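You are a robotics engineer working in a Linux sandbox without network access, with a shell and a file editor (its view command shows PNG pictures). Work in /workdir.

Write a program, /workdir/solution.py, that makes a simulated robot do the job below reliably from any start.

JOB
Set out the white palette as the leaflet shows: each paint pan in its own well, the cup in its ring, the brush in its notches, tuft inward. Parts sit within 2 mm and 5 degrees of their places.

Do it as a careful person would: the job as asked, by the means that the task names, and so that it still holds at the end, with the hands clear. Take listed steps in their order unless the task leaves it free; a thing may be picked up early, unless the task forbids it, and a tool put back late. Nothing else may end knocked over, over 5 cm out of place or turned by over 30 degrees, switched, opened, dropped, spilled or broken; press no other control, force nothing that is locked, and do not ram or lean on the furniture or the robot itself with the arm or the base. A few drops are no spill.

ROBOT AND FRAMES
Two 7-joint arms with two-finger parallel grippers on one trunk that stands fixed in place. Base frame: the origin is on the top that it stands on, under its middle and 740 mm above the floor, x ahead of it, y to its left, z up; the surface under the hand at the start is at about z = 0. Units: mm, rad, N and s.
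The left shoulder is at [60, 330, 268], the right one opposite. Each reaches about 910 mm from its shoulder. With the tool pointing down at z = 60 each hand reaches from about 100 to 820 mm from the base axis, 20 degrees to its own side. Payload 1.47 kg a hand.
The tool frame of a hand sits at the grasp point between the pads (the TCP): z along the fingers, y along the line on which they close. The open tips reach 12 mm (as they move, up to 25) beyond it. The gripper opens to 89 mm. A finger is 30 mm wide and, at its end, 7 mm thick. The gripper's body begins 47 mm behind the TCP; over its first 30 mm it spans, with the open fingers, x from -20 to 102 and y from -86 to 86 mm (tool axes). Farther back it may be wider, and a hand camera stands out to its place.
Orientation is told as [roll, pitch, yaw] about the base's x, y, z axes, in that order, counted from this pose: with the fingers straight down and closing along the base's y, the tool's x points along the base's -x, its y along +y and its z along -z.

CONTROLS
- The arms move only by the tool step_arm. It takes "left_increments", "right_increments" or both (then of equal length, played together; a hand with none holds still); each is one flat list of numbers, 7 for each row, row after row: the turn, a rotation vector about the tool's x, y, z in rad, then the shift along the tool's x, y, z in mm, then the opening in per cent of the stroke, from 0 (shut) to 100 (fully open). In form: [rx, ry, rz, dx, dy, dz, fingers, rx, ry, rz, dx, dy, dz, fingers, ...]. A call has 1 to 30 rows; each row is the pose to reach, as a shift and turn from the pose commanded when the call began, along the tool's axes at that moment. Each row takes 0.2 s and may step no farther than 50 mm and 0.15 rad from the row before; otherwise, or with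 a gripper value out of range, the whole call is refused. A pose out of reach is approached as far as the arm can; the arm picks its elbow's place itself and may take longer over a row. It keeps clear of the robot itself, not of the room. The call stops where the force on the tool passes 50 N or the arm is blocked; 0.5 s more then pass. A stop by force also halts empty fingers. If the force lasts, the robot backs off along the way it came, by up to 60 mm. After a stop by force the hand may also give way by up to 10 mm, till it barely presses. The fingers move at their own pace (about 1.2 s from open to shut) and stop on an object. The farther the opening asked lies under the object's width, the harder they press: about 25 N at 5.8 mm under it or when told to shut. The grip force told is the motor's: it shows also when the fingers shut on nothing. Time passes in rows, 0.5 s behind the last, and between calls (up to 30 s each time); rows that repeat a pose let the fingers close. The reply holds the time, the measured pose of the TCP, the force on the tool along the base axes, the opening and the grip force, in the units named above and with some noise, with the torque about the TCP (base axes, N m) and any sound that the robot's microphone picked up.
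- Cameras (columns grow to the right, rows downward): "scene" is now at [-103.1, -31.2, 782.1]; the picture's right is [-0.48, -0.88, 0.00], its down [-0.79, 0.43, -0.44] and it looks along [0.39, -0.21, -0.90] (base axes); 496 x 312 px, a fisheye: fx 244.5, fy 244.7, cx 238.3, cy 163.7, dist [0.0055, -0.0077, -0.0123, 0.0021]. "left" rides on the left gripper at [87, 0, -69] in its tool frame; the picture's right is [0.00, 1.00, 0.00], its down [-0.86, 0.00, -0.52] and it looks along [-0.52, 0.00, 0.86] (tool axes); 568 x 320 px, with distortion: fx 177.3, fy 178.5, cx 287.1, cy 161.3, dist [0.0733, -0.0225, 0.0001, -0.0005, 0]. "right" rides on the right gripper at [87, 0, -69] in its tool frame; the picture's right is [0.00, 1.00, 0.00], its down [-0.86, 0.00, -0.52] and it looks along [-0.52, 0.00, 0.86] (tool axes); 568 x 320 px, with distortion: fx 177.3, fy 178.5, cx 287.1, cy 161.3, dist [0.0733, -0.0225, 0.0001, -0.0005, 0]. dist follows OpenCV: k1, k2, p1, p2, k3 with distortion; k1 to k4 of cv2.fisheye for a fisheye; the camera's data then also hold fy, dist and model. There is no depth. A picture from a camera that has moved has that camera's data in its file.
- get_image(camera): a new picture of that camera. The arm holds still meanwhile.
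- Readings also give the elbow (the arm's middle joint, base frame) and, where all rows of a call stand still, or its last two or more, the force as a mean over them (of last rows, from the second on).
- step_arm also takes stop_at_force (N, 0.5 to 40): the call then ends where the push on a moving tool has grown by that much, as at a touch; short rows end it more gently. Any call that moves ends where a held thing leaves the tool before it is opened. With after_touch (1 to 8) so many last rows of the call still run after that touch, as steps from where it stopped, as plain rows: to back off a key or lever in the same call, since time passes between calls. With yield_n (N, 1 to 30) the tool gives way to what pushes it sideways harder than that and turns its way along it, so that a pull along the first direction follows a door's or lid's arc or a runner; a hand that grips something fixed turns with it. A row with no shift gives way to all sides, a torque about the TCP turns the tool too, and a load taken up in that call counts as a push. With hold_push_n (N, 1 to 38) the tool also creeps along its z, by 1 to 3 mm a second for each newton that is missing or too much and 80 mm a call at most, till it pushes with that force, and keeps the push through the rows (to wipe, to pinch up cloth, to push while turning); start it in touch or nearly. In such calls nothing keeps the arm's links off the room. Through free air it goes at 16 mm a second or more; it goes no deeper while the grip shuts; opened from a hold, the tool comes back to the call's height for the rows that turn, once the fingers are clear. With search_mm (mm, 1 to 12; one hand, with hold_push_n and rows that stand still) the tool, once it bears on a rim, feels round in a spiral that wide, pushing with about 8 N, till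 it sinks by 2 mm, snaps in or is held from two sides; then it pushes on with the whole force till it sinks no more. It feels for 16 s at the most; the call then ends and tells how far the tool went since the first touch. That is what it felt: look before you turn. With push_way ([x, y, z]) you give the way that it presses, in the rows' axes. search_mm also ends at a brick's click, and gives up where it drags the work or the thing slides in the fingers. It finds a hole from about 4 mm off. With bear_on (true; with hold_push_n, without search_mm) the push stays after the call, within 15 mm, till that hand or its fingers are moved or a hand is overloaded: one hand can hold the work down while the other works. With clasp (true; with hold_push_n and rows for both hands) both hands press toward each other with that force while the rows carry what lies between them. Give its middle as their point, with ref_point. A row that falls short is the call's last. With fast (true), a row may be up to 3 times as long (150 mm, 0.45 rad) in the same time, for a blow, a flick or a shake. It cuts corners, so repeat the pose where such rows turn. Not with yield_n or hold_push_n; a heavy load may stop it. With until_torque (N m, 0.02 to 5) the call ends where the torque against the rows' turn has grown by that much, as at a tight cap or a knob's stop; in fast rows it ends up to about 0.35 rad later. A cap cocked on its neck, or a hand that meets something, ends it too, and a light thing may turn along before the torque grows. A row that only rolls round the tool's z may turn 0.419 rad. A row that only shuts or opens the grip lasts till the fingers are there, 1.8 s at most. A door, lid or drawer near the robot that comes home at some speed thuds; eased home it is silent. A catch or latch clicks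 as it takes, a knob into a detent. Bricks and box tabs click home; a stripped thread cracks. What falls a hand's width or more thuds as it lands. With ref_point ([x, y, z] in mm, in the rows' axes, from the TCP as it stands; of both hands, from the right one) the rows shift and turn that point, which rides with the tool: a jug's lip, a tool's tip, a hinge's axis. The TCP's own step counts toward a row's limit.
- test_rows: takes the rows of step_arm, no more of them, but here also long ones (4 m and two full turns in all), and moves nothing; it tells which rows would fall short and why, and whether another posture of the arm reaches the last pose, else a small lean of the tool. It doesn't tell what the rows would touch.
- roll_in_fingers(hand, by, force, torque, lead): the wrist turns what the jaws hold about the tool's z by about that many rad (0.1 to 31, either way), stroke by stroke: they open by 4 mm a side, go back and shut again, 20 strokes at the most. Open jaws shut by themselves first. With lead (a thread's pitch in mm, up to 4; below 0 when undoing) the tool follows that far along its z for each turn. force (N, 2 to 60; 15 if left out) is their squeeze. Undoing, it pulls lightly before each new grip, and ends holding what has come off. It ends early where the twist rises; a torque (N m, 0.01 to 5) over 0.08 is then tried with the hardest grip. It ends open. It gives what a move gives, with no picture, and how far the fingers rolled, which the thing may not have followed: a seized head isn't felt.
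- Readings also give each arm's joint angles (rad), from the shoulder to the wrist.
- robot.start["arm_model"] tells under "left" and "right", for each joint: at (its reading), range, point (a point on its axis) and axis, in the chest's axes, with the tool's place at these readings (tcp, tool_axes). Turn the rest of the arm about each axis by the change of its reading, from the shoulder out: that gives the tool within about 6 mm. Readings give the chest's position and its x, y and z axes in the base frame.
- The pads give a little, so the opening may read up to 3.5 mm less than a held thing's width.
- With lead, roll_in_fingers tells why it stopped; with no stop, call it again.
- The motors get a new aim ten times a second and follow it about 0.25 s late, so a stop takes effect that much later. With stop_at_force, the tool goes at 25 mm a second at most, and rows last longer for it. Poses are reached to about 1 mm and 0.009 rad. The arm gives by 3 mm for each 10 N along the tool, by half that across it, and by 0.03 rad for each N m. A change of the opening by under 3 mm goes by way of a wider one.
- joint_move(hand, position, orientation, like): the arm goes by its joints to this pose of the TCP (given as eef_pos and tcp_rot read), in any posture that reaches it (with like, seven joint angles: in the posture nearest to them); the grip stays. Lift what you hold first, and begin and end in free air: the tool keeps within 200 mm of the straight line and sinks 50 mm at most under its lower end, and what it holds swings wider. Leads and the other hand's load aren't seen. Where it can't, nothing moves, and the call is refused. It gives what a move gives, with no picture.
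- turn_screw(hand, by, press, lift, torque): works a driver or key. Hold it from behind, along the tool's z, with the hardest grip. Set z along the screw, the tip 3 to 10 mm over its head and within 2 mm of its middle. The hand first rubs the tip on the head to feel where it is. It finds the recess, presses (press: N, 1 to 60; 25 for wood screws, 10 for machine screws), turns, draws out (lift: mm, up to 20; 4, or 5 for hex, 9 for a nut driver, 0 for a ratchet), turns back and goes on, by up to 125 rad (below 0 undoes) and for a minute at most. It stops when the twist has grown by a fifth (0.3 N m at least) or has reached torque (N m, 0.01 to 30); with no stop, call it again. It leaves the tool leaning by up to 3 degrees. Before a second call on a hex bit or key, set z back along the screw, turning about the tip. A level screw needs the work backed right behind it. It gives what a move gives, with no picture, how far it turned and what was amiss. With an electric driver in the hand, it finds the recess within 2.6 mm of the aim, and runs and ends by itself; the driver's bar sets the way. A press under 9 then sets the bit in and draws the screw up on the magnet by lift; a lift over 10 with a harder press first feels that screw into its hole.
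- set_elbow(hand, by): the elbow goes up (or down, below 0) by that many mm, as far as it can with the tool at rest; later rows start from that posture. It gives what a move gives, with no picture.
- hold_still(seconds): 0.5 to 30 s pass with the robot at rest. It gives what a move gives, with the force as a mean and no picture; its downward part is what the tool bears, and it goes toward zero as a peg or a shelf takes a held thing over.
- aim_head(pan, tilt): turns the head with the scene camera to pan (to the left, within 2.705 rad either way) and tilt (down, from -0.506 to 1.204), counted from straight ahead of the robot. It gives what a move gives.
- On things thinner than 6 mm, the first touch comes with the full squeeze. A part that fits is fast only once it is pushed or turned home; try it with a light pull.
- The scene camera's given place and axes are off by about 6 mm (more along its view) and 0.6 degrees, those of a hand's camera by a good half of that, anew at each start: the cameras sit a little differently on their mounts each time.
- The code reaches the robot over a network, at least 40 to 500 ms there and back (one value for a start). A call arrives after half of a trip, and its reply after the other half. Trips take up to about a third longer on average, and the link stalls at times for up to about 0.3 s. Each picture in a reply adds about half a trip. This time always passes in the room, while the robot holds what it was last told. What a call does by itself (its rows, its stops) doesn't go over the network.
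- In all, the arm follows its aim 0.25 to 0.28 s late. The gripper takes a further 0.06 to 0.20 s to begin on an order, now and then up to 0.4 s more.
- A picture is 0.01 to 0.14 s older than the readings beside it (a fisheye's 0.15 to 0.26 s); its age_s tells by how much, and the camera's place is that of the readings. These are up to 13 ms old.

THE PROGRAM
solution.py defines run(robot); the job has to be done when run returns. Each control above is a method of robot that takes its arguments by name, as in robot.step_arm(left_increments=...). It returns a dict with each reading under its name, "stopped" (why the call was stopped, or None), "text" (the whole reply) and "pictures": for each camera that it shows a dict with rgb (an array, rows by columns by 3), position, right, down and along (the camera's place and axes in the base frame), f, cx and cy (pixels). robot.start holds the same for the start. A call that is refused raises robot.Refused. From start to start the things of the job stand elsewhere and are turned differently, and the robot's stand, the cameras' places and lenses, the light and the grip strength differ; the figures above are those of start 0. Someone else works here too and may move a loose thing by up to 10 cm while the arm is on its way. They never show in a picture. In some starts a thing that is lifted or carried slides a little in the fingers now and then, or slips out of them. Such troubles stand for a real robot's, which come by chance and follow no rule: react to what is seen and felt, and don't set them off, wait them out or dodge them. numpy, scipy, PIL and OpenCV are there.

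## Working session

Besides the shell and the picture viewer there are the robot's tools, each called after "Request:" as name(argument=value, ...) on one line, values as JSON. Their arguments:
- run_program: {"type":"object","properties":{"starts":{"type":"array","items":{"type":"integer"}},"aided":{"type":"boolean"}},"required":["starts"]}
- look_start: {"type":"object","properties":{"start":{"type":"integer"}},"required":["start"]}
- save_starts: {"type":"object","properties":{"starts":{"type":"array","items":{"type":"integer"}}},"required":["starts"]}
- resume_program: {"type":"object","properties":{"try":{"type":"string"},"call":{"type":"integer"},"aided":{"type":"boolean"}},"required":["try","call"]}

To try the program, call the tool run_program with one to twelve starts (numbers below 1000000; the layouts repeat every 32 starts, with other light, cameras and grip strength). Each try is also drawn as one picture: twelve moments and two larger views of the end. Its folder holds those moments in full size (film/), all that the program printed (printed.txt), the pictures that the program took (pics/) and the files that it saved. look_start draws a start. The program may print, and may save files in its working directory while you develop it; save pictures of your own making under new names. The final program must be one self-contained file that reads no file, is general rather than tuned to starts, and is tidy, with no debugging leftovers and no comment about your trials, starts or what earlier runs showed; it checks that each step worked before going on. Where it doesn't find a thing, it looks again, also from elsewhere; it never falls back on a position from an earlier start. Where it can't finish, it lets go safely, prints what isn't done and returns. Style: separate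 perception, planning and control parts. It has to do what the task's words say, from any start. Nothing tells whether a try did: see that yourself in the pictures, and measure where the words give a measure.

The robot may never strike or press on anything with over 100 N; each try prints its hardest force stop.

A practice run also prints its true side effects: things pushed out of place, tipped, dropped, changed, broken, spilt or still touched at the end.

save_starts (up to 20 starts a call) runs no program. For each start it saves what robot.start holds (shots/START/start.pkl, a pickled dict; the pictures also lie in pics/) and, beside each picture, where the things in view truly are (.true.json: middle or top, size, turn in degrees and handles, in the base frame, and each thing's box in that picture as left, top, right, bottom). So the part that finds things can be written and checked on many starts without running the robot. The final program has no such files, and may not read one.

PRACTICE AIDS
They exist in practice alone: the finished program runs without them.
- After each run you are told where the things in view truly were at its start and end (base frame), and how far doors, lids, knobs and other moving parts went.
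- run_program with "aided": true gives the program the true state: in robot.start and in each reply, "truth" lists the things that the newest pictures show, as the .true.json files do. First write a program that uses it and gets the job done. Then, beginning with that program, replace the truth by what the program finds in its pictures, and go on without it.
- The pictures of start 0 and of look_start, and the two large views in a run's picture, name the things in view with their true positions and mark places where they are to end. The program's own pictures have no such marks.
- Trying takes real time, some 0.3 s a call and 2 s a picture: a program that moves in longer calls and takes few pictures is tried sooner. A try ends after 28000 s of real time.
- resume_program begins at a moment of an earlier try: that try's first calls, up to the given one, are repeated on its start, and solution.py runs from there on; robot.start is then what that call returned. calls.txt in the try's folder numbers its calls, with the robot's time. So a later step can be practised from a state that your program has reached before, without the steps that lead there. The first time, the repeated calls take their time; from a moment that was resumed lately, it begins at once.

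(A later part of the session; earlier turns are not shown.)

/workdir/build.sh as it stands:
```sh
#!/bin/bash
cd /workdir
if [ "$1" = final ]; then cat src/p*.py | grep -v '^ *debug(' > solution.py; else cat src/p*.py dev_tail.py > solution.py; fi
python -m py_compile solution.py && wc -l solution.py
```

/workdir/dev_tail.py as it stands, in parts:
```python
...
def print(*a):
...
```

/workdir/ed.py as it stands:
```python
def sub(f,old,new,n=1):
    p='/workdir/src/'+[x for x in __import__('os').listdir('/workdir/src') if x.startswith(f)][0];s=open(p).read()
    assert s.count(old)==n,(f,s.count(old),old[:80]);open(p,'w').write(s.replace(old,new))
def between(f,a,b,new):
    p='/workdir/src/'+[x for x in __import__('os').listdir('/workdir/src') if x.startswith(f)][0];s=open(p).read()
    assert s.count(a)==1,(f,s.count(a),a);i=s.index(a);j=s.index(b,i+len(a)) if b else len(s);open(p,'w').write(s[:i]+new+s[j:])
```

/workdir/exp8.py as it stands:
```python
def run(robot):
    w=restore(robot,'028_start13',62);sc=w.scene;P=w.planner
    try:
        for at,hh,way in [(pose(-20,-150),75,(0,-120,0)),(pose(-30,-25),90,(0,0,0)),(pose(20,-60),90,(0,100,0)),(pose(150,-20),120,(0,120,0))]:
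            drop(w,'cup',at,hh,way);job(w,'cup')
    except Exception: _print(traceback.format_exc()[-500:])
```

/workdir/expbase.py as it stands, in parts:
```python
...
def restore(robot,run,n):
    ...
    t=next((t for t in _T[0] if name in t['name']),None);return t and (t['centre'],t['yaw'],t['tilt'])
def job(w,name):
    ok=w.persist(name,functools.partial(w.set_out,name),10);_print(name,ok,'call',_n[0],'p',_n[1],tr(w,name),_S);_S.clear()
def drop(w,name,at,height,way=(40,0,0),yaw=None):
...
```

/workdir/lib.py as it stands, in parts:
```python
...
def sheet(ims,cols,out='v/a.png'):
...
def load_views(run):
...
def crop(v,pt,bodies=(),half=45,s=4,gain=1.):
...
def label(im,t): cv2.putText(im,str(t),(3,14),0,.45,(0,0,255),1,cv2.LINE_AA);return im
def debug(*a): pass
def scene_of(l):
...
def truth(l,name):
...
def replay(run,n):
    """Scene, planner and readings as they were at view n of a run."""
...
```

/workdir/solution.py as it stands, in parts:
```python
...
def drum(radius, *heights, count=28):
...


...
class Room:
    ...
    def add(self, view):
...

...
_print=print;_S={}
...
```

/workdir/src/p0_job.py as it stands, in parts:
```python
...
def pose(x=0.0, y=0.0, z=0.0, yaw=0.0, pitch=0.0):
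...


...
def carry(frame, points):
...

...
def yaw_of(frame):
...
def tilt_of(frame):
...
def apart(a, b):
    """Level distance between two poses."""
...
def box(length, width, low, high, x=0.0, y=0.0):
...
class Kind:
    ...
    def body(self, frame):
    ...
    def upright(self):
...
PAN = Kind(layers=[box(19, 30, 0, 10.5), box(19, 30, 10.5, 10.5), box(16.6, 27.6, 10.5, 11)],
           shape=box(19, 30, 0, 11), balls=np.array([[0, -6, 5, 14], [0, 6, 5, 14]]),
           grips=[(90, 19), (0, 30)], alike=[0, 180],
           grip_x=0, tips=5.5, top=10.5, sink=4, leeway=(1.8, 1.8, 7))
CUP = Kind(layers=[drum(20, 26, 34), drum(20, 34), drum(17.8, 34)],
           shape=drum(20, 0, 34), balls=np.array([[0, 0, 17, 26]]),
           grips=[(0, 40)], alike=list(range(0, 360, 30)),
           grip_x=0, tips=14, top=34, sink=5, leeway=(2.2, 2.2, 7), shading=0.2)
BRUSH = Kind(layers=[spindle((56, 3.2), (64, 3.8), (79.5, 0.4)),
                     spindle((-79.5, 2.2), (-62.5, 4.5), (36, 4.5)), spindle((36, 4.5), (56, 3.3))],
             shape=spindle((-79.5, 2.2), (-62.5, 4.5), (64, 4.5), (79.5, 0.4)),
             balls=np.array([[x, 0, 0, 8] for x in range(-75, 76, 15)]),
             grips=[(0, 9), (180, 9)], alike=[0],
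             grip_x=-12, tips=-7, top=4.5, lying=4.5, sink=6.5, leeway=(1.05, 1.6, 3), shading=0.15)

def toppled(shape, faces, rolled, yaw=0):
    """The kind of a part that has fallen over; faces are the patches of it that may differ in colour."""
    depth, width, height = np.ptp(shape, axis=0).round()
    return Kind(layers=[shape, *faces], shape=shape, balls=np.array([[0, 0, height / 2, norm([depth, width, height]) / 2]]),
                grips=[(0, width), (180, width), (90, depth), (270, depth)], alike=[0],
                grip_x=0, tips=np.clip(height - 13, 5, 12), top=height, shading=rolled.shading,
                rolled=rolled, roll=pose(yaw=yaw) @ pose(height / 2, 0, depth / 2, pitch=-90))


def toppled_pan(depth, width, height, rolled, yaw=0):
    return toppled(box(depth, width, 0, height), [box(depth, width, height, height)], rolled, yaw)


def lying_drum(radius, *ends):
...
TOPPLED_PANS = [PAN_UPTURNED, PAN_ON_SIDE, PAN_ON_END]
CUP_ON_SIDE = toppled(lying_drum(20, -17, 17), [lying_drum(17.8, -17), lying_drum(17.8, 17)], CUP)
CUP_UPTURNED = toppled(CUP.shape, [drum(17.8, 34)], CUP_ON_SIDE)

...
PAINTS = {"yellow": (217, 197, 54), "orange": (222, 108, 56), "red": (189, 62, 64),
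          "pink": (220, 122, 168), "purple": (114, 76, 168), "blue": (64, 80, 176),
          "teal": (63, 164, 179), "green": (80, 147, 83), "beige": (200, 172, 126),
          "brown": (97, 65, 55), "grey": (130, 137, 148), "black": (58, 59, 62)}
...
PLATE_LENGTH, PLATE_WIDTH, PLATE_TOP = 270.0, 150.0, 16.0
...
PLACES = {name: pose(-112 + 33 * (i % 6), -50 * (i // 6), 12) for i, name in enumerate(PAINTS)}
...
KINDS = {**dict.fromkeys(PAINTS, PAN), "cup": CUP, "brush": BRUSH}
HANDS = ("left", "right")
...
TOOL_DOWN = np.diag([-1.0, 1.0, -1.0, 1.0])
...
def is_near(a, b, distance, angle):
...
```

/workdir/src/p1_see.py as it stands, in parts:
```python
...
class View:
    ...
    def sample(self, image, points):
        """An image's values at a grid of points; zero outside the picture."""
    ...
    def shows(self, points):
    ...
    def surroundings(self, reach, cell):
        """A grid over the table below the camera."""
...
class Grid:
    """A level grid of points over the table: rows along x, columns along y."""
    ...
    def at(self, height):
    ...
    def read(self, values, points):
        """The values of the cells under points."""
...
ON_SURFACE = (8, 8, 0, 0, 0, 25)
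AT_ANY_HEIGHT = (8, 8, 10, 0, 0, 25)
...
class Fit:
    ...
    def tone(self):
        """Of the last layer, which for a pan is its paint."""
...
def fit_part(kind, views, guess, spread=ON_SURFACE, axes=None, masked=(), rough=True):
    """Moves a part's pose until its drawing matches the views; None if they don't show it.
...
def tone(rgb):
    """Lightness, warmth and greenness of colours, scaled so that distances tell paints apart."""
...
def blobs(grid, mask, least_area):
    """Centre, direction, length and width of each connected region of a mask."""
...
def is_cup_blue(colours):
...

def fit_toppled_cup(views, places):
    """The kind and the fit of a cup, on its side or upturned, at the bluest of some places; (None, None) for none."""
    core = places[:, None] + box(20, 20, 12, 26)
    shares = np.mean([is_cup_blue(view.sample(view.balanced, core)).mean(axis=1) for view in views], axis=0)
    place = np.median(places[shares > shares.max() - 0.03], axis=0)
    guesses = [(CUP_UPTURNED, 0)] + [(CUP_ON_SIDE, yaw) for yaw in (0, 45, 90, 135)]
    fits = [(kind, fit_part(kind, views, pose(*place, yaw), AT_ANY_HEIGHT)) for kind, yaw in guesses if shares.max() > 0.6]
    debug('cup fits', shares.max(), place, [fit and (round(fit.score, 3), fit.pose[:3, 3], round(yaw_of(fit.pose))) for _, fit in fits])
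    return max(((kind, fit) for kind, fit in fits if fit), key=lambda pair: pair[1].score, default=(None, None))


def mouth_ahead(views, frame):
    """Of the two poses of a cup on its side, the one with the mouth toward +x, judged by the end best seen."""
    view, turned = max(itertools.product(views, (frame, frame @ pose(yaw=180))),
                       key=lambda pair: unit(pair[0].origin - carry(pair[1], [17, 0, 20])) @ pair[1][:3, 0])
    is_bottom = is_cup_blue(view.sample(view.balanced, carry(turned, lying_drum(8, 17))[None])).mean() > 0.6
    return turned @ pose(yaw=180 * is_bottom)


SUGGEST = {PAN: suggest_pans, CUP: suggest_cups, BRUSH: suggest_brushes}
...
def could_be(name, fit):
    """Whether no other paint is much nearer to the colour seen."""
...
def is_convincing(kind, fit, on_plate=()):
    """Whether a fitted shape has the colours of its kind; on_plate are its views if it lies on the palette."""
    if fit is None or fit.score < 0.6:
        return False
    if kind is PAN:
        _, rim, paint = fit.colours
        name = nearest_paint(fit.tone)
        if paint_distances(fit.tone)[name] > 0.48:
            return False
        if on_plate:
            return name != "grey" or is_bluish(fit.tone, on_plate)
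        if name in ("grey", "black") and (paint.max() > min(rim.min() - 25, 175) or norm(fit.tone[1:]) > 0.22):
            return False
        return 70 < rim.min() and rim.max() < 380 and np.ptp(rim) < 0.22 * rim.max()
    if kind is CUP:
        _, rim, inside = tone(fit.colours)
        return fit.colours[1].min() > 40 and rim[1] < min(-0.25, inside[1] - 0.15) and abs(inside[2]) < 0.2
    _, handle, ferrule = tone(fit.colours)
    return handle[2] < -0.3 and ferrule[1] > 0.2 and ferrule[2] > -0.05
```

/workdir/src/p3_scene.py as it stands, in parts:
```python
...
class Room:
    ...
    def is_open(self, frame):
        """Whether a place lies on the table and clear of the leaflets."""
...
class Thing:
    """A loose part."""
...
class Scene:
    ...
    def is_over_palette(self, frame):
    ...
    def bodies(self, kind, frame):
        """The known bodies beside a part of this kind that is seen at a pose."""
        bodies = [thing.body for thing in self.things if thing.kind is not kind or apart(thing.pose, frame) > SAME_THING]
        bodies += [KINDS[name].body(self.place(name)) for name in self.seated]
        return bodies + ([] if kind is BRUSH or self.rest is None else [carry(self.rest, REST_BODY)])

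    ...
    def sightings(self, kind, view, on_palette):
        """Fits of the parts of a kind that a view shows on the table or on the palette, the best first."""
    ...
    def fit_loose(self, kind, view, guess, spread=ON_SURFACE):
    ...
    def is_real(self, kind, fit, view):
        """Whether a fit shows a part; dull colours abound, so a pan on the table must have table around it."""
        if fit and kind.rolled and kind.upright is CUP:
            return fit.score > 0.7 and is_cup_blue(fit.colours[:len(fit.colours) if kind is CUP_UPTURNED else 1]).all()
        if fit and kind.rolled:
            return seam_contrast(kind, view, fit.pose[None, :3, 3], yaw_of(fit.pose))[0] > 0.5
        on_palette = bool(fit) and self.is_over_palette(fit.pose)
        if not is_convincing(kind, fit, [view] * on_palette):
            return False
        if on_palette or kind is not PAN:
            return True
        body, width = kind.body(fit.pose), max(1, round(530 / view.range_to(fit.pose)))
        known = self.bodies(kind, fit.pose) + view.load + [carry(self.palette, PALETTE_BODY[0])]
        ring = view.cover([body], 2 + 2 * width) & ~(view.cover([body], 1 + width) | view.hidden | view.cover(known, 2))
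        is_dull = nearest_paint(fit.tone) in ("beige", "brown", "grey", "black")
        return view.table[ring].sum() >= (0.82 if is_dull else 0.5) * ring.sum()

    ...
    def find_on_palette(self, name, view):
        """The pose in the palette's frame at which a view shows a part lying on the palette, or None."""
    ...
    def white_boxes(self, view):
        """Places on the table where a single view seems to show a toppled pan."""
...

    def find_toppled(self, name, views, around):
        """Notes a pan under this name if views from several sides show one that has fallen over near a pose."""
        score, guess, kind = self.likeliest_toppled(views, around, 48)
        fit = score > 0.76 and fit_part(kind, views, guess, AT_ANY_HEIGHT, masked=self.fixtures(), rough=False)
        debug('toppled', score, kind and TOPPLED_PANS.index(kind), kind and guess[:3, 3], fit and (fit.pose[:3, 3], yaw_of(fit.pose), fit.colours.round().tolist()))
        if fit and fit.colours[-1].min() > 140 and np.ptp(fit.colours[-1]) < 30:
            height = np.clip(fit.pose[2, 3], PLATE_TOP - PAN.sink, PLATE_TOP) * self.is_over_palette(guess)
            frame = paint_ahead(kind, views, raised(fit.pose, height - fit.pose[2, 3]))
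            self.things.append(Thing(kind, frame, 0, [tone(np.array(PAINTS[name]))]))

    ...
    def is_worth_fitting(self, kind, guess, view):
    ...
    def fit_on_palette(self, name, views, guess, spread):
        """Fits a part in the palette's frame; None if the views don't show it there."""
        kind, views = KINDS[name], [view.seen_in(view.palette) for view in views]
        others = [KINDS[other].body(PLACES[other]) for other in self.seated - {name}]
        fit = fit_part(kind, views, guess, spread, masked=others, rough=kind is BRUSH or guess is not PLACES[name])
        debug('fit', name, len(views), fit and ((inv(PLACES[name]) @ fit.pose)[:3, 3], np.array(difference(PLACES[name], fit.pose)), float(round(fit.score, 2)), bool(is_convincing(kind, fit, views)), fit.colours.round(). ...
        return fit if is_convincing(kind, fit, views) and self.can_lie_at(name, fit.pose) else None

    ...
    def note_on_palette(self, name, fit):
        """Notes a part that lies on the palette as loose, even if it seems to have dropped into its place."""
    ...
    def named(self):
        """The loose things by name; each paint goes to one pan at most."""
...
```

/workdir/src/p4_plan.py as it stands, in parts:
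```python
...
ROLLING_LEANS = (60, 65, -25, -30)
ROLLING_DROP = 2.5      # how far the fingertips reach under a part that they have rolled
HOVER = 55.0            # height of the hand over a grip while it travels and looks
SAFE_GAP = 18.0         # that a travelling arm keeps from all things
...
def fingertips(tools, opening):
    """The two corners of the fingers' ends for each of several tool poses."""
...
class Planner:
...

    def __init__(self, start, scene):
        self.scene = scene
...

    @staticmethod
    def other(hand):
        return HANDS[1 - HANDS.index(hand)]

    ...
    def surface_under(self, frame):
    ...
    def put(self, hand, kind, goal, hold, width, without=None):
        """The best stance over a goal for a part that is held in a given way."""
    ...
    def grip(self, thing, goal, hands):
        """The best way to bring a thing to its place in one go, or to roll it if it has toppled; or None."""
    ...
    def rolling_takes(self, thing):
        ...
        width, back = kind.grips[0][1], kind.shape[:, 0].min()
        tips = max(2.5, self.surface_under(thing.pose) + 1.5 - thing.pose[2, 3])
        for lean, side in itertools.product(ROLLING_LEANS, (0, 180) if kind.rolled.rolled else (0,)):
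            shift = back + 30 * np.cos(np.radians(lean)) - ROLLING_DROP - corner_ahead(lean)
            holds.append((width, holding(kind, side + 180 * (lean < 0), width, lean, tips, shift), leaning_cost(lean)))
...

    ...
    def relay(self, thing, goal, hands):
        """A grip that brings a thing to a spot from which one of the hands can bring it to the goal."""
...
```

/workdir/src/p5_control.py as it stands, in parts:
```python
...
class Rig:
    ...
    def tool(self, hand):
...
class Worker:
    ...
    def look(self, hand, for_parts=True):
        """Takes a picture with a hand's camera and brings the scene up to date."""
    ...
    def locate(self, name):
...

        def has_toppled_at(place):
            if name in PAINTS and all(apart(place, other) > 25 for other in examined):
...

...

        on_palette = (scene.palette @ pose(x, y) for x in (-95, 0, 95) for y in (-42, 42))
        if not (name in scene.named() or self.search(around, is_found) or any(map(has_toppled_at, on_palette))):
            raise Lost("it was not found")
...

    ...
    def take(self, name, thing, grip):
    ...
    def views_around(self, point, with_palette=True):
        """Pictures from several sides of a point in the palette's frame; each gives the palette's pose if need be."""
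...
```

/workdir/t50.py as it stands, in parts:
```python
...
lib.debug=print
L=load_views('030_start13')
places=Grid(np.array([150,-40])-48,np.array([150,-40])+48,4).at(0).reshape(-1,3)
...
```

```bash
cd /workdir && python - <<'E'
from ed import *
between('p1','def fit_toppled_cup(','def mouth_ahead','''def suggest_blue_lumps(view, grid):
    """Places of patches that have the cup's colour and about its size."""
    mask = ndimage.binary_opening(is_cup_blue(view.sample(view.balanced, grid.at(CUP.top / 2))), np.ones((3, 3)))
    return [pose(*centre) for centre, _, length, _ in blobs(grid, mask, 600) if length < 80]


def fit_toppled_cup(views, places, spread):
    """The kind and the fit of a cup, on its side or upturned, at the bluest of some places; (None, None) for none."""
    core = places[:, None] + box(20, 20, 12, 26)
    shares = np.mean([is_cup_blue(view.sample(view.balanced, core)).mean(axis=1) for view in views], axis=0)
    place = np.median(places[shares > shares.max() - 0.03], axis=0)
    guesses = [(CUP_UPTURNED, 0)] + [(CUP_ON_SIDE, yaw) for yaw in (0, 45, 90, 135)]
    fits = [(kind, fit_part(kind, views, pose(*place, yaw), spread)) for kind, yaw in guesses if shares.max() > 0.6]
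    debug('cup fits', shares.max(), place, [fit and (float(round(fit.score, 3)), fit.pose[:3, 3], round(yaw_of(fit.pose))) for _, fit in fits])
    return max(((kind, fit) for kind, fit in fits if fit), key=lambda pair: pair[1].score, default=(None, None))


''')
sub('p1','''        return 70 < rim.min() and rim.max() < 380 and np.ptp(rim) < 0.22 * rim.max()
''','''        return 70 < rim.min() and rim.max() < 380 and np.ptp(rim) < 0.22 * rim.max()
    if kind in (CUP_ON_SIDE, CUP_UPTURNED):
        return fit.score > 0.75 and is_cup_blue(fit.colours[-1 if kind is CUP_UPTURNED else 0])
''')
sub('p3','''        if fit and kind.rolled and kind.upright is CUP:
            return fit.score > 0.7 and is_cup_blue(fit.colours[:len(fit.colours) if kind is CUP_UPTURNED else 1]).all()
        if fit and kind.rolled:
''','''        if fit and kind in TOPPLED_PANS:
''')
sub('p3','def find_toppled(self, name, views, around):','def find_toppled_pan(self, name, views, around):')
sub('p3','''    @staticmethod
    def is_gone(''','''    def find_toppled_cup(self, views, around):
        """Notes the cup if views from several sides show it fallen over near a pose; it may have seemed upright."""
        height = PLATE_TOP * self.is_over_palette(around)
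        places = Grid(around[:2, 3] - 40, around[:2, 3] + 40, 4).at(height).reshape(-1, 3)
        kind, fit = fit_toppled_cup(views, places, AT_ANY_HEIGHT if height else ON_SURFACE)
        if is_convincing(kind, fit):
            self.things = [thing for thing in self.things if thing.kind.upright is not CUP]
            frame = mouth_ahead(views, fit.pose) if kind is CUP_ON_SIDE else fit.pose
            self.things.append(Thing(kind, frame, 0, [fit.tone]))

    def blue_lumps(self, view):
        return [place for place in suggest_blue_lumps(view, view.surroundings(260, 2)) if self.room.is_open(place)]

    @staticmethod
    def is_gone(''')
between('p5','        def has_toppled_at(place):','        if not (name in scene.named() or self.search','''        def examine(place):
            if all(apart(place, other) > 25 for other in examined):
                examined.append(place)
                with contextlib.suppress(Setback):
                    views = self.views_around(carry(inv(scene.palette), [*place[:2, 3], PLATE_TOP]), with_palette=False)
                    scene.find_toppled_cup(views, place) if name == "cup" else scene.find_toppled_pan(name, views, place)
            return name in scene.named()

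        def is_found(hand):
            view = self.look(hand)
            if name == "cup" and any(map(examine, scene.blue_lumps(view))):
                return True
            guess = None if name in scene.named() else scene.find_on_palette(name, view)
            if guess is not None:
                fit = scene.fit_on_palette(name, self.views_around(guess[:3, 3]), guess, AT_ANY_HEIGHT)
                if fit and could_be(name, fit):
                    scene.note_on_palette(name, fit)
            return name in scene.named() or (name in PAINTS and any(map(examine, scene.white_boxes(view) + [around])))

        on_palette = (scene.palette @ pose(x, y) for x in (-95, 0, 95) for y in (-42, 42) if name in PAINTS)
''')
sub('p5','any(map(has_toppled_at, on_palette))','any(map(examine, on_palette))')
sub('p4','''        tips = max(2.5, self.surface_under(thing.pose) + 1.5 - thing.pose[2, 3])
''','''        tips, beyond = ROLLING_TIPS[kind.upright]
        tips = max(tips, self.surface_under(thing.pose) + 1.5 - thing.pose[2, 3])
''')
sub('p4','np.cos(np.radians(lean)) - ROLLING_DROP - corner_ahead','np.cos(np.radians(lean)) - beyond - corner_ahead')
sub('p4',"ROLLING_DROP = 2.5      # how far the fingertips reach under a part that they have rolled\n",
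 "ROLLING_TIPS = {PAN: (2.5, 2.5), CUP: (7, -4)}  # their height before a roll, and their reach under the part after it\n")
E
grep -n "ROLLING" src/p4_plan.py
cat > t51.py <<'E'
from lib import *
L,sc,P=replay('030_start13',4)
sc.things=[t for t in sc.things if t.kind is BRUSH]
for k,p in [(CUP_ON_SIDE,pose(161,-50,0,-64)),(CUP_ON_SIDE,pose(161,-50,0,116)),(CUP_ON_SIDE,pose(420,200,0,10)),(CUP_UPTURNED,pose(161,-50,0,0)),(CUP_UPTURNED,pose(300,300,0,0)),(CUP_ON_SIDE,sc.palette@pose(0,0,22,30))]:
    th=Thing(k,p,0,[np.zeros(3)]);sc.things.append(th);t=time.time()
    g=P.grip(th,sc.place('cup'),HANDS);how='roll'
    if not g: g=P.relay(th,sc.place('cup'),HANDS);how='relay'
    if g:
        tips=fingertips(g.hold[None],g.width)[0]
        print(how,g.take.hand,round(g.take.cost,1),round(g.put.cost,1),'w',g.width,'tips',tips.round(1).tolist(),'lean',round(tilt_of(g.take.tool@TOOL_DOWN)),round(tilt_of(g.put.tool@TOOL_DOWN)),g.put.tool[:3,3],round(time.time()-t,1))
    else: print('none')
    sc.things.remove(th)
E
python t51.py
```

```text
8:ROLLING_LEANS = (60, 65, -25, -30)
9:ROLLING_TIPS = {PAN: (2.5, 2.5), CUP: (7, -4)}  # their height before a roll, and their reach under the part after it
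392:        tips, beyond = ROLLING_TIPS[kind.upright]
394:        for lean, side in itertools.product(ROLLING_LEANS, (0, 180) if kind.rolled.rolled else (0,)):
roll left 3.5 1.3 w 40.0 tips [[-13.0, 0.0, 19.0], [14.2, -0.0, 6.3]] lean 25 65 [140.    45.43  82.82] 0.2
roll left 10.5 1.1 w 40.0 tips [[-13.0, 0.0, 21.3], [13.0, -0.0, 6.3]] lean 30 60 [140.    45.24  84.09] 0.2
relay right 0.2 0.2 w 40.0 tips [[15.0, 0.0, 12.0], [-15.0, 0.0, 12.0]] lean 0 0 [300.  300.   91.2] 0.7
roll left 4.3 1.3 w 40.0 tips [[-16.0, 0.0, 19.0], [11.2, -0.0, 6.3]] lean 25 65 [140.    42.43  82.82] 0.6
roll left 4.2 1.5 w 40.0 tips [[-16.0, 0.0, 21.3], [10.0, -0.0, 6.3]] lean 30 60 [312.56 367.44  84.09] 1.3
relay left 0.1 0.4 w 34.0 tips [[-0.0, -15.0, 12.0], [0.0, 15.0, 12.0]] lean 0 0 [140.   60.   91.7] 0.8
```

```bash
cd /workdir && python - <<'E'
from ed import *
sub('p0','def toppled(shape, faces, rolled, yaw=0):','def toppled(shape, faces, tips, rolled, yaw=0):')
sub('p0','tips=np.clip(height - 13, 5, 12)','tips=tips')
sub('p0','[box(depth, width, height, height)], rolled, yaw)','[box(depth, width, height, height)], max(height - 13, 5), rolled, yaw)')
sub('p0','lying_drum(17.8, 17)], CUP)','lying_drum(17.8, 17)], 12, CUP)')
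sub('p0','[drum(17.8, 34)], CUP_ON_SIDE)','[drum(17.8, 34)], 12, CUP_ON_SIDE)')
E
./build.sh && cat expbase.py exp8.py >> solution.py
```

```text
2326 solution.py
```

Request:
resume_program(try="028_start13", call=376, aided=true)

```text
start 13: the program ran to its end; ended at 1134 s after 294 calls; force stops 0; side effects: none; picture: runs/031_start13/film.png
truly, at the start (base frame, mm): watercolour palette middle [295.0, 30.0, 15.0], turned -90.0 degrees; yellow paint pan middle [292.0, 337.0, 6.0], turned 105.0 degrees; orange paint pan middle [405.0, 231.0, 6.0], turned -73.0 degrees; pink paint pan middle [433.0, 293.0, 6.0], turned -69.0 degrees; purple paint pan middle [301.0, -380.0, 6.0], turned -116.0 degrees; blue paint pan middle [170.0, -79.0, 6.0], turned -99.0 degrees; teal paint pan middle [470.0, -250.0, 6.0], turned 93.0 degrees; green paint pan middle [274.0, -198.0, 6.0], turned -101.0 degrees; beige paint pan middle [175.0, 122.0, 6.0], turned 18.0 degrees; brown paint pan middle [229.0, 348.0, 6.0], turned -51.0 degrees; grey paint pan middle [185.0, 31.0, 6.0], turned 97.0 degrees; black paint pan middle [313.0, -249.0, 6.0], turned -80.0 degrees; small water cup middle [430.0, 349.0, 17.0], turned 25.0 degrees; watercolour brush middle [378.0, -231.0, 15.0], turned -10.0 degrees; palette leaflet middle [572.0, 17.0, 133.0], turned -94.0 degrees; brush rest middle [375.0, -245.0, 9.0], turned -100.0 degrees
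truly, at the end (base frame, mm): watercolour palette middle [295.0, 30.0, 15.0], turned -90.0 degrees; yellow paint pan middle [295.0, 142.0, 18.0], turned -90.0 degrees; orange paint pan middle [295.0, 110.0, 18.0], turned -90.0 degrees; red paint pan middle [295.0, 77.0, 18.0], turned -90.0 degrees; pink paint pan middle [295.0, 43.0, 18.0], turned 90.0 degrees; purple paint pan middle [295.0, 10.0, 18.0], turned 90.0 degrees; blue paint pan middle [296.0, -23.0, 18.0], turned -90.0 degrees; teal paint pan middle [244.0, 142.0, 18.0], turned -90.0 degrees; green paint pan middle [245.0, 110.0, 18.0], turned 90.0 degrees; beige paint pan middle [245.0, 76.0, 18.0], turned -90.0 degrees; brown paint pan middle [245.0, 44.0, 18.0], turned 90.0 degrees; grey paint pan middle [245.0, 10.0, 18.0], turned -90.0 degrees; black paint pan middle [245.0, -22.0, 18.0], turned -90.0 degrees; small water cup middle [268.0, -72.0, 33.0], turned -119.0 degrees; watercolour brush middle [378.0, -231.0, 15.0], turned -12.0 degrees; brush rest middle [375.0, -245.0, 9.0], turned -101.0 degrees
dropped cup call 13 p 1 ([150.0, 8.0, 17.0], -35.0, 0)
cup True call 37 p 8 ([269.0, -72.0, 33.0], -155.0, 0) {}
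dropped cup call 51 p 12 ([269.0, 59.0, 40.0], 177.0, 0)
cup True call 121 p 32 ([269.0, -73.0, 33.0], -153.0, 0) {}
dropped cup call 135 p 36 ([180.0, 8.0, 20.0], 90.0, 90)
cup True call 208 p 50 ([269.0, -72.0, 33.0], -42.0, 0) {}
dropped cup call 222 p 54 ([364.0, -170.0, 20.0], -15.0, 90)
cup True call 291 p 68 ([268.0, -72.0, 33.0], -119.0, 0) {}
```

```bash
cd /workdir && grep -n "TAKE brush" runs/028_start13/debug.txt; cat > exp9.py <<'E'
def run(robot):
    w=restore(robot,'028_start13',64);sc=w.scene;P=w.planner
    if 'cup' not in sc.seated: sc.seated.add('cup')
    for at,hh,way in [(pose(0,-130,0,20),70,(0,-60,0)),(pose(-30,-25,0,30),90,(0,0,0)),(pose(-20,-80,0,80),90,(0,0,0)),(pose(-43,42,0,6),90,(0,0,0)),(pose(150,40,0,0),90,(0,30,0))]:
        try: drop(w,'brush',at,hh,way);job(w,'brush')
        except Exception: _print(traceback.format_exc()[-300:]);break
E
sed -i "s/job(w,name):/job(w,name):/; s/_n\[1\],tr(w,name),_S)/_n[1],tr(w,name if name!='brush' else 'colour brush'),_S)/" expbase.py
./build.sh && cat expbase.py exp9.py >> solution.py; sed -n '385,400p' runs/028_start13/calls.txt | cut -c1-120; grep -n "^\[c39[0-9]" runs/028_start13/moves.txt | cut -c1-110
```

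```text
101:[c395 p65] TAKE brush [ 379.1 -230.7   15. ] 80 left w 9 lean 0 cost 0.1 0.2 things 1
2326 solution.py
385 654.5 s step_arm
386 656.9 s joint_move
387 658.6 s joint_move
388 658.8 s get_image
389 659.2 s test_rows
390 662.5 s step_arm
391 663.6 s step_arm
392 666.3 s step_arm
393 668.0 s step_arm
394 669.8 s step_arm
395 670.0 s get_image
396 673.1 s step_arm
397 675.6 s joint_move
398 678.2 s joint_move
399 678.3 s get_image
400 680.0 s test_rows
299:[c390 p64] t662.5 step_arm left [269.1, -72.2, 65.6] w40.3 F[-0.4, 0.4, -1.6] q[1.051, 0.211, 0.04, 2.3, -
300:[c391 p64] t663.6 step_arm left [269.2, -72.1, 61.7] w40.3 F[-0.6, -0.2, -0.4] q[1.054, 0.223, 0.038, 2.29
301:[c392 p64] t666.3 step_arm left [269.0, -72.7, 54.4] w40.3 F[0.5, -0.3, 0.3] q[1.051, 0.239, 0.04, 2.304, 
302:[c393 p64] t668.0 step_arm left [269.0, -72.7, 54.4] w46.2 F[0.2, 0.5, 0.3] q[1.051, 0.239, 0.04, 2.304, -
303:[c394 p64] t669.8 step_arm left [269.2, -72.3, 109.7] w46.2 F[0.2, 0.5, 0.4] q[1.044, 0.117, 0.047, 2.271,
304:[c396 p65] t673.1 step_arm left [269.2, -72.5, 109.4] w22.9 F[0.7, 0.2, -0.2] q[1.045, 0.117, 0.047, 2.271
305:[c397 p65] t675.6 joint_move left [328.6, -169.1, 110.0] w22.9 F[0.7, -0.4, -0.4] q[1.033, 0.452, 0.047, 1
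306:[c398 p65] t678.2 joint_move left [376.5, -242.5, 87.9] w22.9 F[0.2, 0.6, 0.4] q[1.047, 0.78, 0.03, 1.314,
```

Request:
resume_program(try="028_start13", call=396, aided=true)

```text
start 13: the program ran to its end; ended at 954 s after 174 calls; force stops 0; side effects: none; picture: runs/032_start13/film.png
truly, at the start (base frame, mm): watercolour palette middle [295.0, 30.0, 15.0], turned -90.0 degrees; yellow paint pan middle [292.0, 337.0, 6.0], turned 105.0 degrees; orange paint pan middle [405.0, 231.0, 6.0], turned -73.0 degrees; pink paint pan middle [433.0, 293.0, 6.0], turned -69.0 degrees; purple paint pan middle [301.0, -380.0, 6.0], turned -116.0 degrees; blue paint pan middle [170.0, -79.0, 6.0], turned -99.0 degrees; teal paint pan middle [470.0, -250.0, 6.0], turned 93.0 degrees; green paint pan middle [274.0, -198.0, 6.0], turned -101.0 degrees; beige paint pan middle [175.0, 122.0, 6.0], turned 18.0 degrees; brown paint pan middle [229.0, 348.0, 6.0], turned -51.0 degrees; grey paint pan middle [185.0, 31.0, 6.0], turned 97.0 degrees; black paint pan middle [313.0, -249.0, 6.0], turned -80.0 degrees; small water cup middle [430.0, 349.0, 17.0], turned 25.0 degrees; watercolour brush middle [378.0, -231.0, 15.0], turned -10.0 degrees; palette leaflet middle [572.0, 17.0, 133.0], turned -94.0 degrees; brush rest middle [375.0, -245.0, 9.0], turned -100.0 degrees
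truly, at the end (base frame, mm): watercolour palette middle [295.0, 30.0, 15.0], turned -90.0 degrees; yellow paint pan middle [295.0, 142.0, 18.0], turned -90.0 degrees; orange paint pan middle [295.0, 110.0, 18.0], turned -90.0 degrees; red paint pan middle [294.0, 77.0, 18.0], turned -90.0 degrees; pink paint pan middle [295.0, 44.0, 18.0], turned 90.0 degrees; purple paint pan middle [295.0, 10.0, 18.0], turned 90.0 degrees; blue paint pan middle [296.0, -23.0, 18.0], turned -90.0 degrees; teal paint pan middle [244.0, 142.0, 18.0], turned -90.0 degrees; green paint pan middle [245.0, 110.0, 18.0], turned 90.0 degrees; beige paint pan middle [245.0, 76.0, 18.0], turned -90.0 degrees; brown paint pan middle [245.0, 43.0, 18.0], turned 90.0 degrees; grey paint pan middle [245.0, 10.0, 18.0], turned -90.0 degrees; black paint pan middle [245.0, -22.0, 18.0], turned -90.0 degrees; small water cup middle [269.0, -73.0, 33.0], turned -5.0 degrees; watercolour brush middle [269.0, 56.0, 28.0], turned -153.0 degrees; easel mast middle [360.0, -430.0, 6.0], turned 0.0 degrees
dropped brush call 13 p 1 ([164.0, 18.0, 5.0], -160.0, 90)
brush True call 52 p 13 ([347.0, 72.0, 28.0], -180.0, 90) {'brush: it is not where it was': 1}
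dropped brush call 69 p 17 ([269.0, 56.0, 28.0], -153.0, 90)
brush False call 120 p 37 ([269.0, 56.0, 28.0], -153.0, 90) {'brush: it was not found': 1}
run
    try: drop(w,'brush',at,hh,way);job(w,'brush')
         ~~~~^^^^^^^^^^^^^^^^^^^^^
  File "solution.py", line 2355, in drop
    th=w.locate(name);goal=sc.palette@at;goal[2,3]=height
  File "solution.py", line 1997, in locate
    raise Lost("it was not found")
<run_path>.Lost: it was not found
```

```bash
cd /workdir && python rep.py 032_start13 | cut -c1-220 | tail -22; python - <<'E'
from lib import *
L=load_views('032_start13');ims=[]
for n,l in enumerate(L):
    v=l['v']
    if l['cam']=='scene' or n<16:continue
    p=np.array([269,56,28.])
    if v.shows(p[None]).all() and norm(v.origin-p)<400:
        ims.append(label(crop(v,p,[],half=70,s=3),f"{n} d{norm(v.origin-p):.0f}"))
print(len(ims));sheet(ims[:6],3)
E
```

```text
== 032_start13
c0 p0 brush [379, -231, 15] l w9 l0
c12 p1 SOUND ['heard: thud']
c21 p6 brush [166, 19, 15] l w9 l0
c24 p7 >> brush: it is not where it was
c24 p7 brush [164, 19, 4] l w9 l0 | -0.5,0.2,0.6
c39 p9 slide -0.45214396341407054
c40 p9 slide 0.7470424284529134
c41 p9 slide -0.45214396341407054
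c42 p9 slide -0.3521469848333938 bru(0.8,,0.6,,0.2)
c55 p16 brush [348, 74, 28] r w9 l0
c120 p37 >> brush: it was not found
17
```

View /workdir/v/a.png

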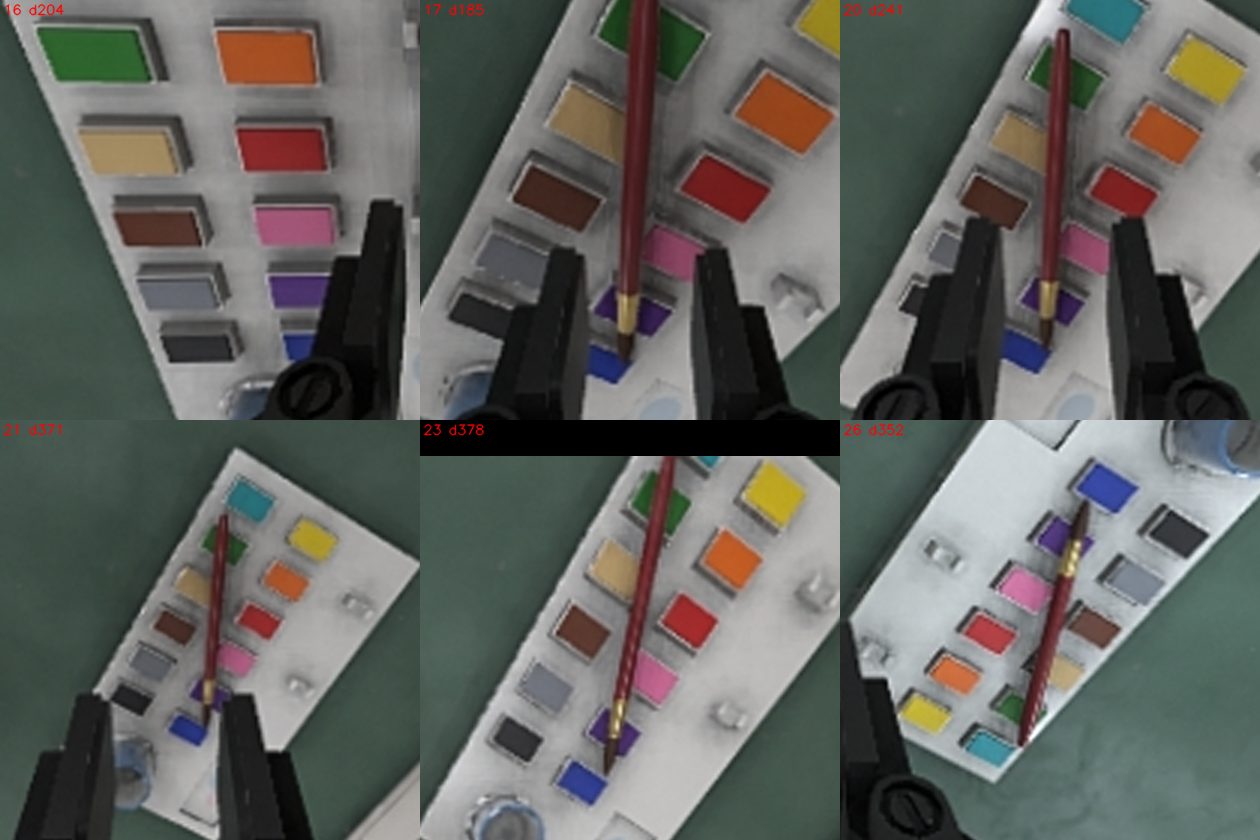

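```bash
cd /workdir && cat > t52.py <<'E'
from lib import *
L=load_views(sys.argv[1])
for n in map(int,sys.argv[2:]):
    l=L[n];v=l['v'];sc=scene_of(l);sc.things=[]
    t=time.time();g=suggest_brushes(v,v.surroundings(340,2),20.5);t=time.time()-t
    out=[]
    for x in g:
        f=sc.fit_loose(BRUSH,v,x);out.append((x[:2,3].round().tolist(),round(yaw_of(x)),bool(sc.is_worth_fitting(BRUSH,x,v)),f and (f.pose[:3,3].round().tolist(),round(yaw_of(f.pose)),round(float(f.score),2),bool(sc.is_real(BRUSH,f,v)))))
    print(n,round(t,2),out)
E
python t52.py 032_start13 20 21 23 26
python - <<'E'
from ed import *
between('p1','def suggest_brushes(','def seam_contrast','''def best_matches(grid, image, size, kernel, least):
    """Places and yaws at which a kernel, a function of offsets up to a size, fits an image best; the best first."""
    half = round(size / grid.cell)
    offsets = (np.indices((2 * half + 1,) * 2).transpose(1, 2, 0) - half) * grid.cell
    yaws = np.arange(0, 180, 3)
    kernels = [kernel(*abs(offsets @ pose(yaw=yaw)[:2, :2]).transpose(2, 0, 1)) for yaw in yaws]
    scores = [cv2.filter2D(image, -1, (weights / abs(weights).sum()).astype(np.float32), borderType=cv2.BORDER_CONSTANT)
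              for weights in kernels]
    best = np.max(scores, axis=0)
    peaks = (best == ndimage.maximum_filter(best, 25)) & (best > least)
    found = zip(best[peaks], grid.xy[peaks], yaws[np.argmax(scores, axis=0)[peaks]])
    return [pose(*xy, 0, yaw) for _, xy, yaw in sorted(found, key=lambda peak: -peak[0])]


def suggest_brushes(view, grid, height):
    """Poses of slim red bars as long as the handle, each way round."""
    def kernel(along, across):
        handle, surround = (along < 56) & (across < 3), (along < 72) & (across < 13) & ((along > 60) | (across > 7))
        return handle / handle.sum() - surround / surround.sum()

    tones = tone(view.sample(view.balanced, grid.at(height)))
    red = ((tones[..., 2] < -0.3) & (tones[..., 1] > 0.15)).astype(np.float32)
    return [bar @ pose(yaw=yaw) @ pose(21, 0, height)
            for bar in best_matches(grid, red, 74, kernel, 0.27)[:2] for yaw in (0, 180)]


''')
between('p2','''    points = grid.at(PLATE_TOP)
    contrast''','# ---- The room','''    def kernel(along, across):
        depth = np.minimum(PLATE_LENGTH / 2 - along, PLATE_WIDTH / 2 - across)
        return np.tanh(depth / 3) * np.where(depth > 0, 0.3 + np.exp(-abs(depth) / 12), depth > -22)

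    points = grid.at(PLATE_TOP)
    return best_matches(grid, view.sample(view.white, points) - view.sample(view.table, points), 180, kernel, 0.35)


''') if '# ---- The room' in open('/workdir/src/p2_palette.py').read() else between('p2','''    points = grid.at(PLATE_TOP)
    contrast''',None,'''    def kernel(along, across):
        depth = np.minimum(PLATE_LENGTH / 2 - along, PLATE_WIDTH / 2 - across)
        return np.tanh(depth / 3) * np.where(depth > 0, 0.3 + np.exp(-abs(depth) / 12), depth > -22)

    points = grid.at(PLATE_TOP)
    return best_matches(grid, view.sample(view.white, points) - view.sample(view.table, points), 180, kernel, 0.35)


''')
E
tail -14 src/p2*.py; python t52.py 032_start13 20 21 23 26
```

```text
20 0.04 []
21 0.03 []
23 0.03 []
26 0.02 []
        fit.marks += inner.sum()
    return fit


def suggest_palettes(view, grid):
    """Poses of white rectangles of the plate's size with table around them, the likeliest first."""
    def kernel(along, across):
        depth = np.minimum(PLATE_LENGTH / 2 - along, PLATE_WIDTH / 2 - across)
        return np.tanh(depth / 3) * np.where(depth > 0, 0.3 + np.exp(-abs(depth) / 12), depth > -22)

    points = grid.at(PLATE_TOP)
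    return best_matches(grid, view.sample(view.white, points) - view.sample(view.table, points), 180, kernel, 0.35)


20 0.37 [([253.0, 91.0], 117, True, ([248.0, 94.0, 20.0], 118, 0.81, False)), ([272.0, 54.0], -63, True, ([269.0, 56.0, 20.0], -63, 0.97, False))]
21 0.32 [([252.0, 94.0], 117, True, ([253.0, 91.0, 20.0], 117, 0.81, False)), ([271.0, 57.0], -63, True, ([271.0, 56.0, 20.0], -63, 0.97, False))]
23 0.36 [([252.0, 99.0], 117, False, ([259.0, 85.0, 20.0], 116, 0.95, False)), ([271.0, 62.0], -63, True, ([272.0, 60.0, 20.0], -64, 0.98, True))]
26 0.36 [([245.0, 95.0], 117, True, ([246.0, 94.0, 20.0], 116, 0.85, False)), ([264.0, 57.0], -63, True, ([264.0, 57.0, 20.0], -63, 0.91, True))]
```

```bash
cd /workdir && python - <<'E'
from ed import *
sub('p3','''        bodies += [KINDS[name].body(self.place(name)) for name in self.seated]
''','''        bodies += [KINDS[name].body(self.place(name)) for name in self.seated if kind is not BRUSH or name == "cup"]
''')
sub('p3','''        """The known bodies beside a part of this kind that is seen at a pose."""''','''        """The known bodies that may hide a part of this kind that is seen at a pose."""''')
sub('p3','''        others = [KINDS[other].body(PLACES[other]) for other in self.seated - {name}]
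        fit = fit_part(''','''        lies_across = kind is BRUSH and not is_near(guess, PLACES[name], 10, 10)
        others = [KINDS[other].body(PLACES[other]) for other in self.seated - {name} if not lies_across]
        fit = fit_part(''')
E
python t52.py 032_start13 20 21 23 26; cat t_det.py | head -40
```

```text
20 0.34 [([253.0, 91.0], 117, True, ([250.0, 94.0, 20.0], 117, 0.82, False)), ([272.0, 54.0], -63, True, ([270.0, 54.0, 20.0], -63, 0.92, True))]
21 0.29 [([252.0, 94.0], 117, True, ([252.0, 94.0, 20.0], 116, 0.76, False)), ([271.0, 57.0], -63, True, ([270.0, 58.0, 20.0], -64, 0.79, True))]
23 0.32 [([252.0, 99.0], 117, False, ([260.0, 84.0, 20.0], 116, 0.88, False)), ([271.0, 62.0], -63, True, ([272.0, 60.0, 20.0], -64, 0.9, True))]
26 0.29 [([245.0, 95.0], 117, True, ([246.0, 93.0, 20.0], 117, 0.77, False)), ([264.0, 57.0], -63, True, ([264.0, 57.0, 20.0], -63, 0.83, True))]
from lib import *
ims=[];T=[];C={}
for s in map(int,sys.argv[1:]):
    d,V,th=startviews(s)
    for h in HANDS:
        v=V[h];o=v.origin;g=Grid(np.maximum(o[:2]-380,[-60,-900]),np.minimum(o[:2]+380,[650,1200]),2.)
        t0=time.time();im=bgr(v,1.);got=set()
        for kind in(PAN,CUP,BRUSH):
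            for p in SUGGEST[kind](v,g,15 if kind is BRUSH else 0):
                if v.range_to(p)>520: continue
                a=np.linspace(0,6.28,24)[None,:-1];ring=np.stack([p[0,3]+40*np.cos(a),p[1,3]+40*np.sin(a),0*a],-1)
                if v.sample(v.table,ring).mean()<.2: continue
                f=fit_part(kind,[v],p)
                if f is None: continue
                key={PAN:'pan',CUP:'cup',BRUSH:'colour brush'}[kind]
                near=min([t for t in th.values() if key in t['name']]+[dict(centre=[9999,0,0],name='',yaw=0)],key=lambda t:norm(np.array(t['centre'][:2])-f.pose[:2,3]));e=f.pose[:2,3]-near['centre'][:2]
                ok=norm(e)<19;cv=is_convincing(kind,f)
                if ok and cv:
                    got.add(near['name'])
                    if kind is PAN:
                        C.setdefault(near['name'].split()[0],[]).append(f.colours[2]);dy=(yaw_of(f.pose)-near['yaw']+90)%180-90
                        if abs(dy)>4: print('  yaw off',s,h,near['name'],round(dy),round(f.score,2))
                if ok!=cv: print(s,h,key,'REJECTED '+near['name'] if ok else 'FALSE',f.pose[:2,3].round(),'sc %.2f'%f.score,'rng %d'%v.range_to(p),f.colours.round().astype(int).tolist())
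                if cv: draw(im,v,[carry(f.pose,l) for l in kind.layers[::2]],1.,(0,255,255) if ok else (0,0,255))
        for n,t in th.items():
            c=np.array(t['centre'])
            if any(k in n for k in('pan','cup','colour brush')) and n not in got and norm(c-o)<480 and abs(c-o)[:2].max()<350 and v.shows(c+box(40,40,0,0)).all(): print(s,h,'MISSED',n,c)
        T.append(time.time()-t0);ims.append(im)
print('time',np.mean(T))
for k,c in C.items(): c=np.array(c);print(k,len(c),np.median(c,0).round(),tone(c).std(0),[list(PAINTS)[i] for i in norm(tone(c)[:,None]-PAINT_TONES,axis=2).argmin(1) if list(PAINTS)[i]!=k])
sheet(ims[:12],3)
```

```bash
cd /workdir && cat > t53.py <<'E'
from lib import *
from multiprocessing import Pool
def old(view, grid, height):
    tones = tone(view.sample(view.balanced, grid.at(height)))
    mask = (tones[..., 2] < -0.3) & (tones[..., 1] > 0.15)
    return [pose(*(centre + 21 * way), height, np.degrees(np.arctan2(way[1], way[0])))
            for centre, along, length, width in blobs(grid, mask, 450) if 85 < length < 150 and width < 20
            for way in (along, -along)]
def one(run):
    L=load_views(run);out=[];pal=next(l['palette'] for l in L if l['things'])
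    tb=None
    for l in L[:40]:
        tb=tb or truth(l,'colour brush')
    cnt=[0,0,0,0,0]
    for n,l in enumerate(L[:34]):
        if l['cam']=='scene':continue
        sc=scene_of(l);sc.palette=pal;sc.things=[];sc.rest=None;v=l['v'];t=truth(l,'colour brush') or tb
        for i,f in enumerate((old,suggest_brushes)):
            SUGGEST[BRUSH]=f;t0=time.time();s=sc.sightings(BRUSH,v,False)
            if i: cnt[4]+=time.time()-t0
            if s:
                ok=norm(s[0].pose[:2,3]-t['centre'][:2])<19 and abs((yaw_of(s[0].pose)-t['yaw']-90+180)%360-180)<10
                cnt[2*i+(not ok)]+=1
                if not ok: out.append((i,n,s[0].pose[:2,3].round().tolist(),round(yaw_of(s[0].pose)),t['centre'],t['yaw']))
    return run,cnt,out[:3]
runs=[os.path.basename(r) for r in sorted(glob.glob('runs/02[48]_*'))]
with Pool(4) as p:
    for r in p.imap(one,runs): print(r)
E
nproc; OMP_NUM_THREADS=1 python t53.py
```

```text
2
('024_start10', [5, 0, 5, 0, 26.25257897377014], [])
('024_start2', [3, 0, 3, 0, 22.89413547515869], [])
('024_start7', [10, 0, 9, 0, 24.367551565170288], [])
('024_start9', [8, 0, 10, 0, 23.952272415161133], [])
('028_start0', [4, 0, 4, 0, 22.52855086326599], [])
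('028_start12', [5, 0, 5, 0, 24.104149103164673], [])
('028_start13', [4, 0, 4, 0, 21.579777240753174], [])
('028_start14', [4, 0, 4, 0, 18.182298183441162], [])
('028_start3', [4, 0, 5, 0, 20.94567084312439], [])
('028_start34', [3, 0, 4, 0, 23.449821710586548], [])
('028_start41', [7, 0, 8, 0, 20.792067527770996], [])
('028_start6', [12, 0, 13, 0, 22.432002305984497], [])
```

```bash
cd /workdir && sed -i 's/\[(pose(0,-130,0,20),70,(0,-60,0)),/[/' exp9.py && ./build.sh && cat expbase.py exp9.py >> solution.py
```

```text
2336 solution.py
```

Request:
resume_program(try="028_start13", call=396, aided=true)

```text
start 13: the program ran to its end; ended at 1347 s after 395 calls; force stops 0; side effects: none; picture: runs/033_start13/film.png
truly, at the start (base frame, mm): watercolour palette middle [295.0, 30.0, 15.0], turned -90.0 degrees; yellow paint pan middle [292.0, 337.0, 6.0], turned 105.0 degrees; orange paint pan middle [405.0, 231.0, 6.0], turned -73.0 degrees; pink paint pan middle [433.0, 293.0, 6.0], turned -69.0 degrees; purple paint pan middle [301.0, -380.0, 6.0], turned -116.0 degrees; blue paint pan middle [170.0, -79.0, 6.0], turned -99.0 degrees; teal paint pan middle [470.0, -250.0, 6.0], turned 93.0 degrees; green paint pan middle [274.0, -198.0, 6.0], turned -101.0 degrees; beige paint pan middle [175.0, 122.0, 6.0], turned 18.0 degrees; brown paint pan middle [229.0, 348.0, 6.0], turned -51.0 degrees; grey paint pan middle [185.0, 31.0, 6.0], turned 97.0 degrees; black paint pan middle [313.0, -249.0, 6.0], turned -80.0 degrees; small water cup middle [430.0, 349.0, 17.0], turned 25.0 degrees; watercolour brush middle [378.0, -231.0, 15.0], turned -10.0 degrees; palette leaflet middle [572.0, 17.0, 133.0], turned -94.0 degrees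; brush rest middle [375.0, -245.0, 9.0], turned -100.0 degrees
truly, at the end (base frame, mm): watercolour palette middle [295.0, 30.0, 15.0], turned -90.0 degrees; yellow paint pan middle [295.0, 142.0, 18.0], turned -90.0 degrees; orange paint pan middle [295.0, 110.0, 18.0], turned -90.0 degrees; red paint pan middle [294.0, 77.0, 18.0], turned -90.0 degrees; pink paint pan middle [295.0, 44.0, 18.0], turned 90.0 degrees; purple paint pan middle [295.0, 10.0, 18.0], turned 90.0 degrees; blue paint pan middle [296.0, -23.0, 18.0], turned -90.0 degrees; teal paint pan middle [244.0, 142.0, 18.0], turned -90.0 degrees; green paint pan middle [245.0, 110.0, 18.0], turned 90.0 degrees; beige paint pan middle [245.0, 76.0, 18.0], turned -90.0 degrees; brown paint pan middle [245.0, 43.0, 18.0], turned 90.0 degrees; grey paint pan middle [245.0, 10.0, 18.0], turned -90.0 degrees; black paint pan middle [245.0, -22.0, 18.0], turned -90.0 degrees; small water cup middle [269.0, -73.0, 33.0], turned -5.0 degrees; watercolour brush middle [318.0, 72.0, 21.0], turned -177.0 degrees; palette leaflet middle [572.0, 17.0, 133.0], turned -94.0 degrees
dropped brush call 15 p 1 ([269.0, 62.0, 28.0], -149.0, 90)
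brush True call 69 p 16 ([348.0, 73.0, 28.0], -180.0, 90) {}
dropped brush call 85 p 20 ([209.0, 62.0, 18.0], 75.0, 78)
brush True call 163 p 40 ([347.0, 73.0, 28.0], 0.0, 90) {'brush: it is no longer there': 1}
dropped brush call 180 p 44 ([318.0, 72.0, 21.0], -177.0, 90)
brush False call 378 p 106 ([318.0, 72.0, 21.0], -177.0, 90) {'brush: it is no longer there': 10}
),grip.take.hand,'w',grip.width,'lean',round(tilt_of(grip.take.tool@TOOL_DOWN)),'cost',round(grip.take.cost,1),round(grip.put.cost,1),'things',len(self.scene.things))
                                                                 ^^^^^^^^^
AttributeError: 'NoneType' object has no attribute 'take'
```

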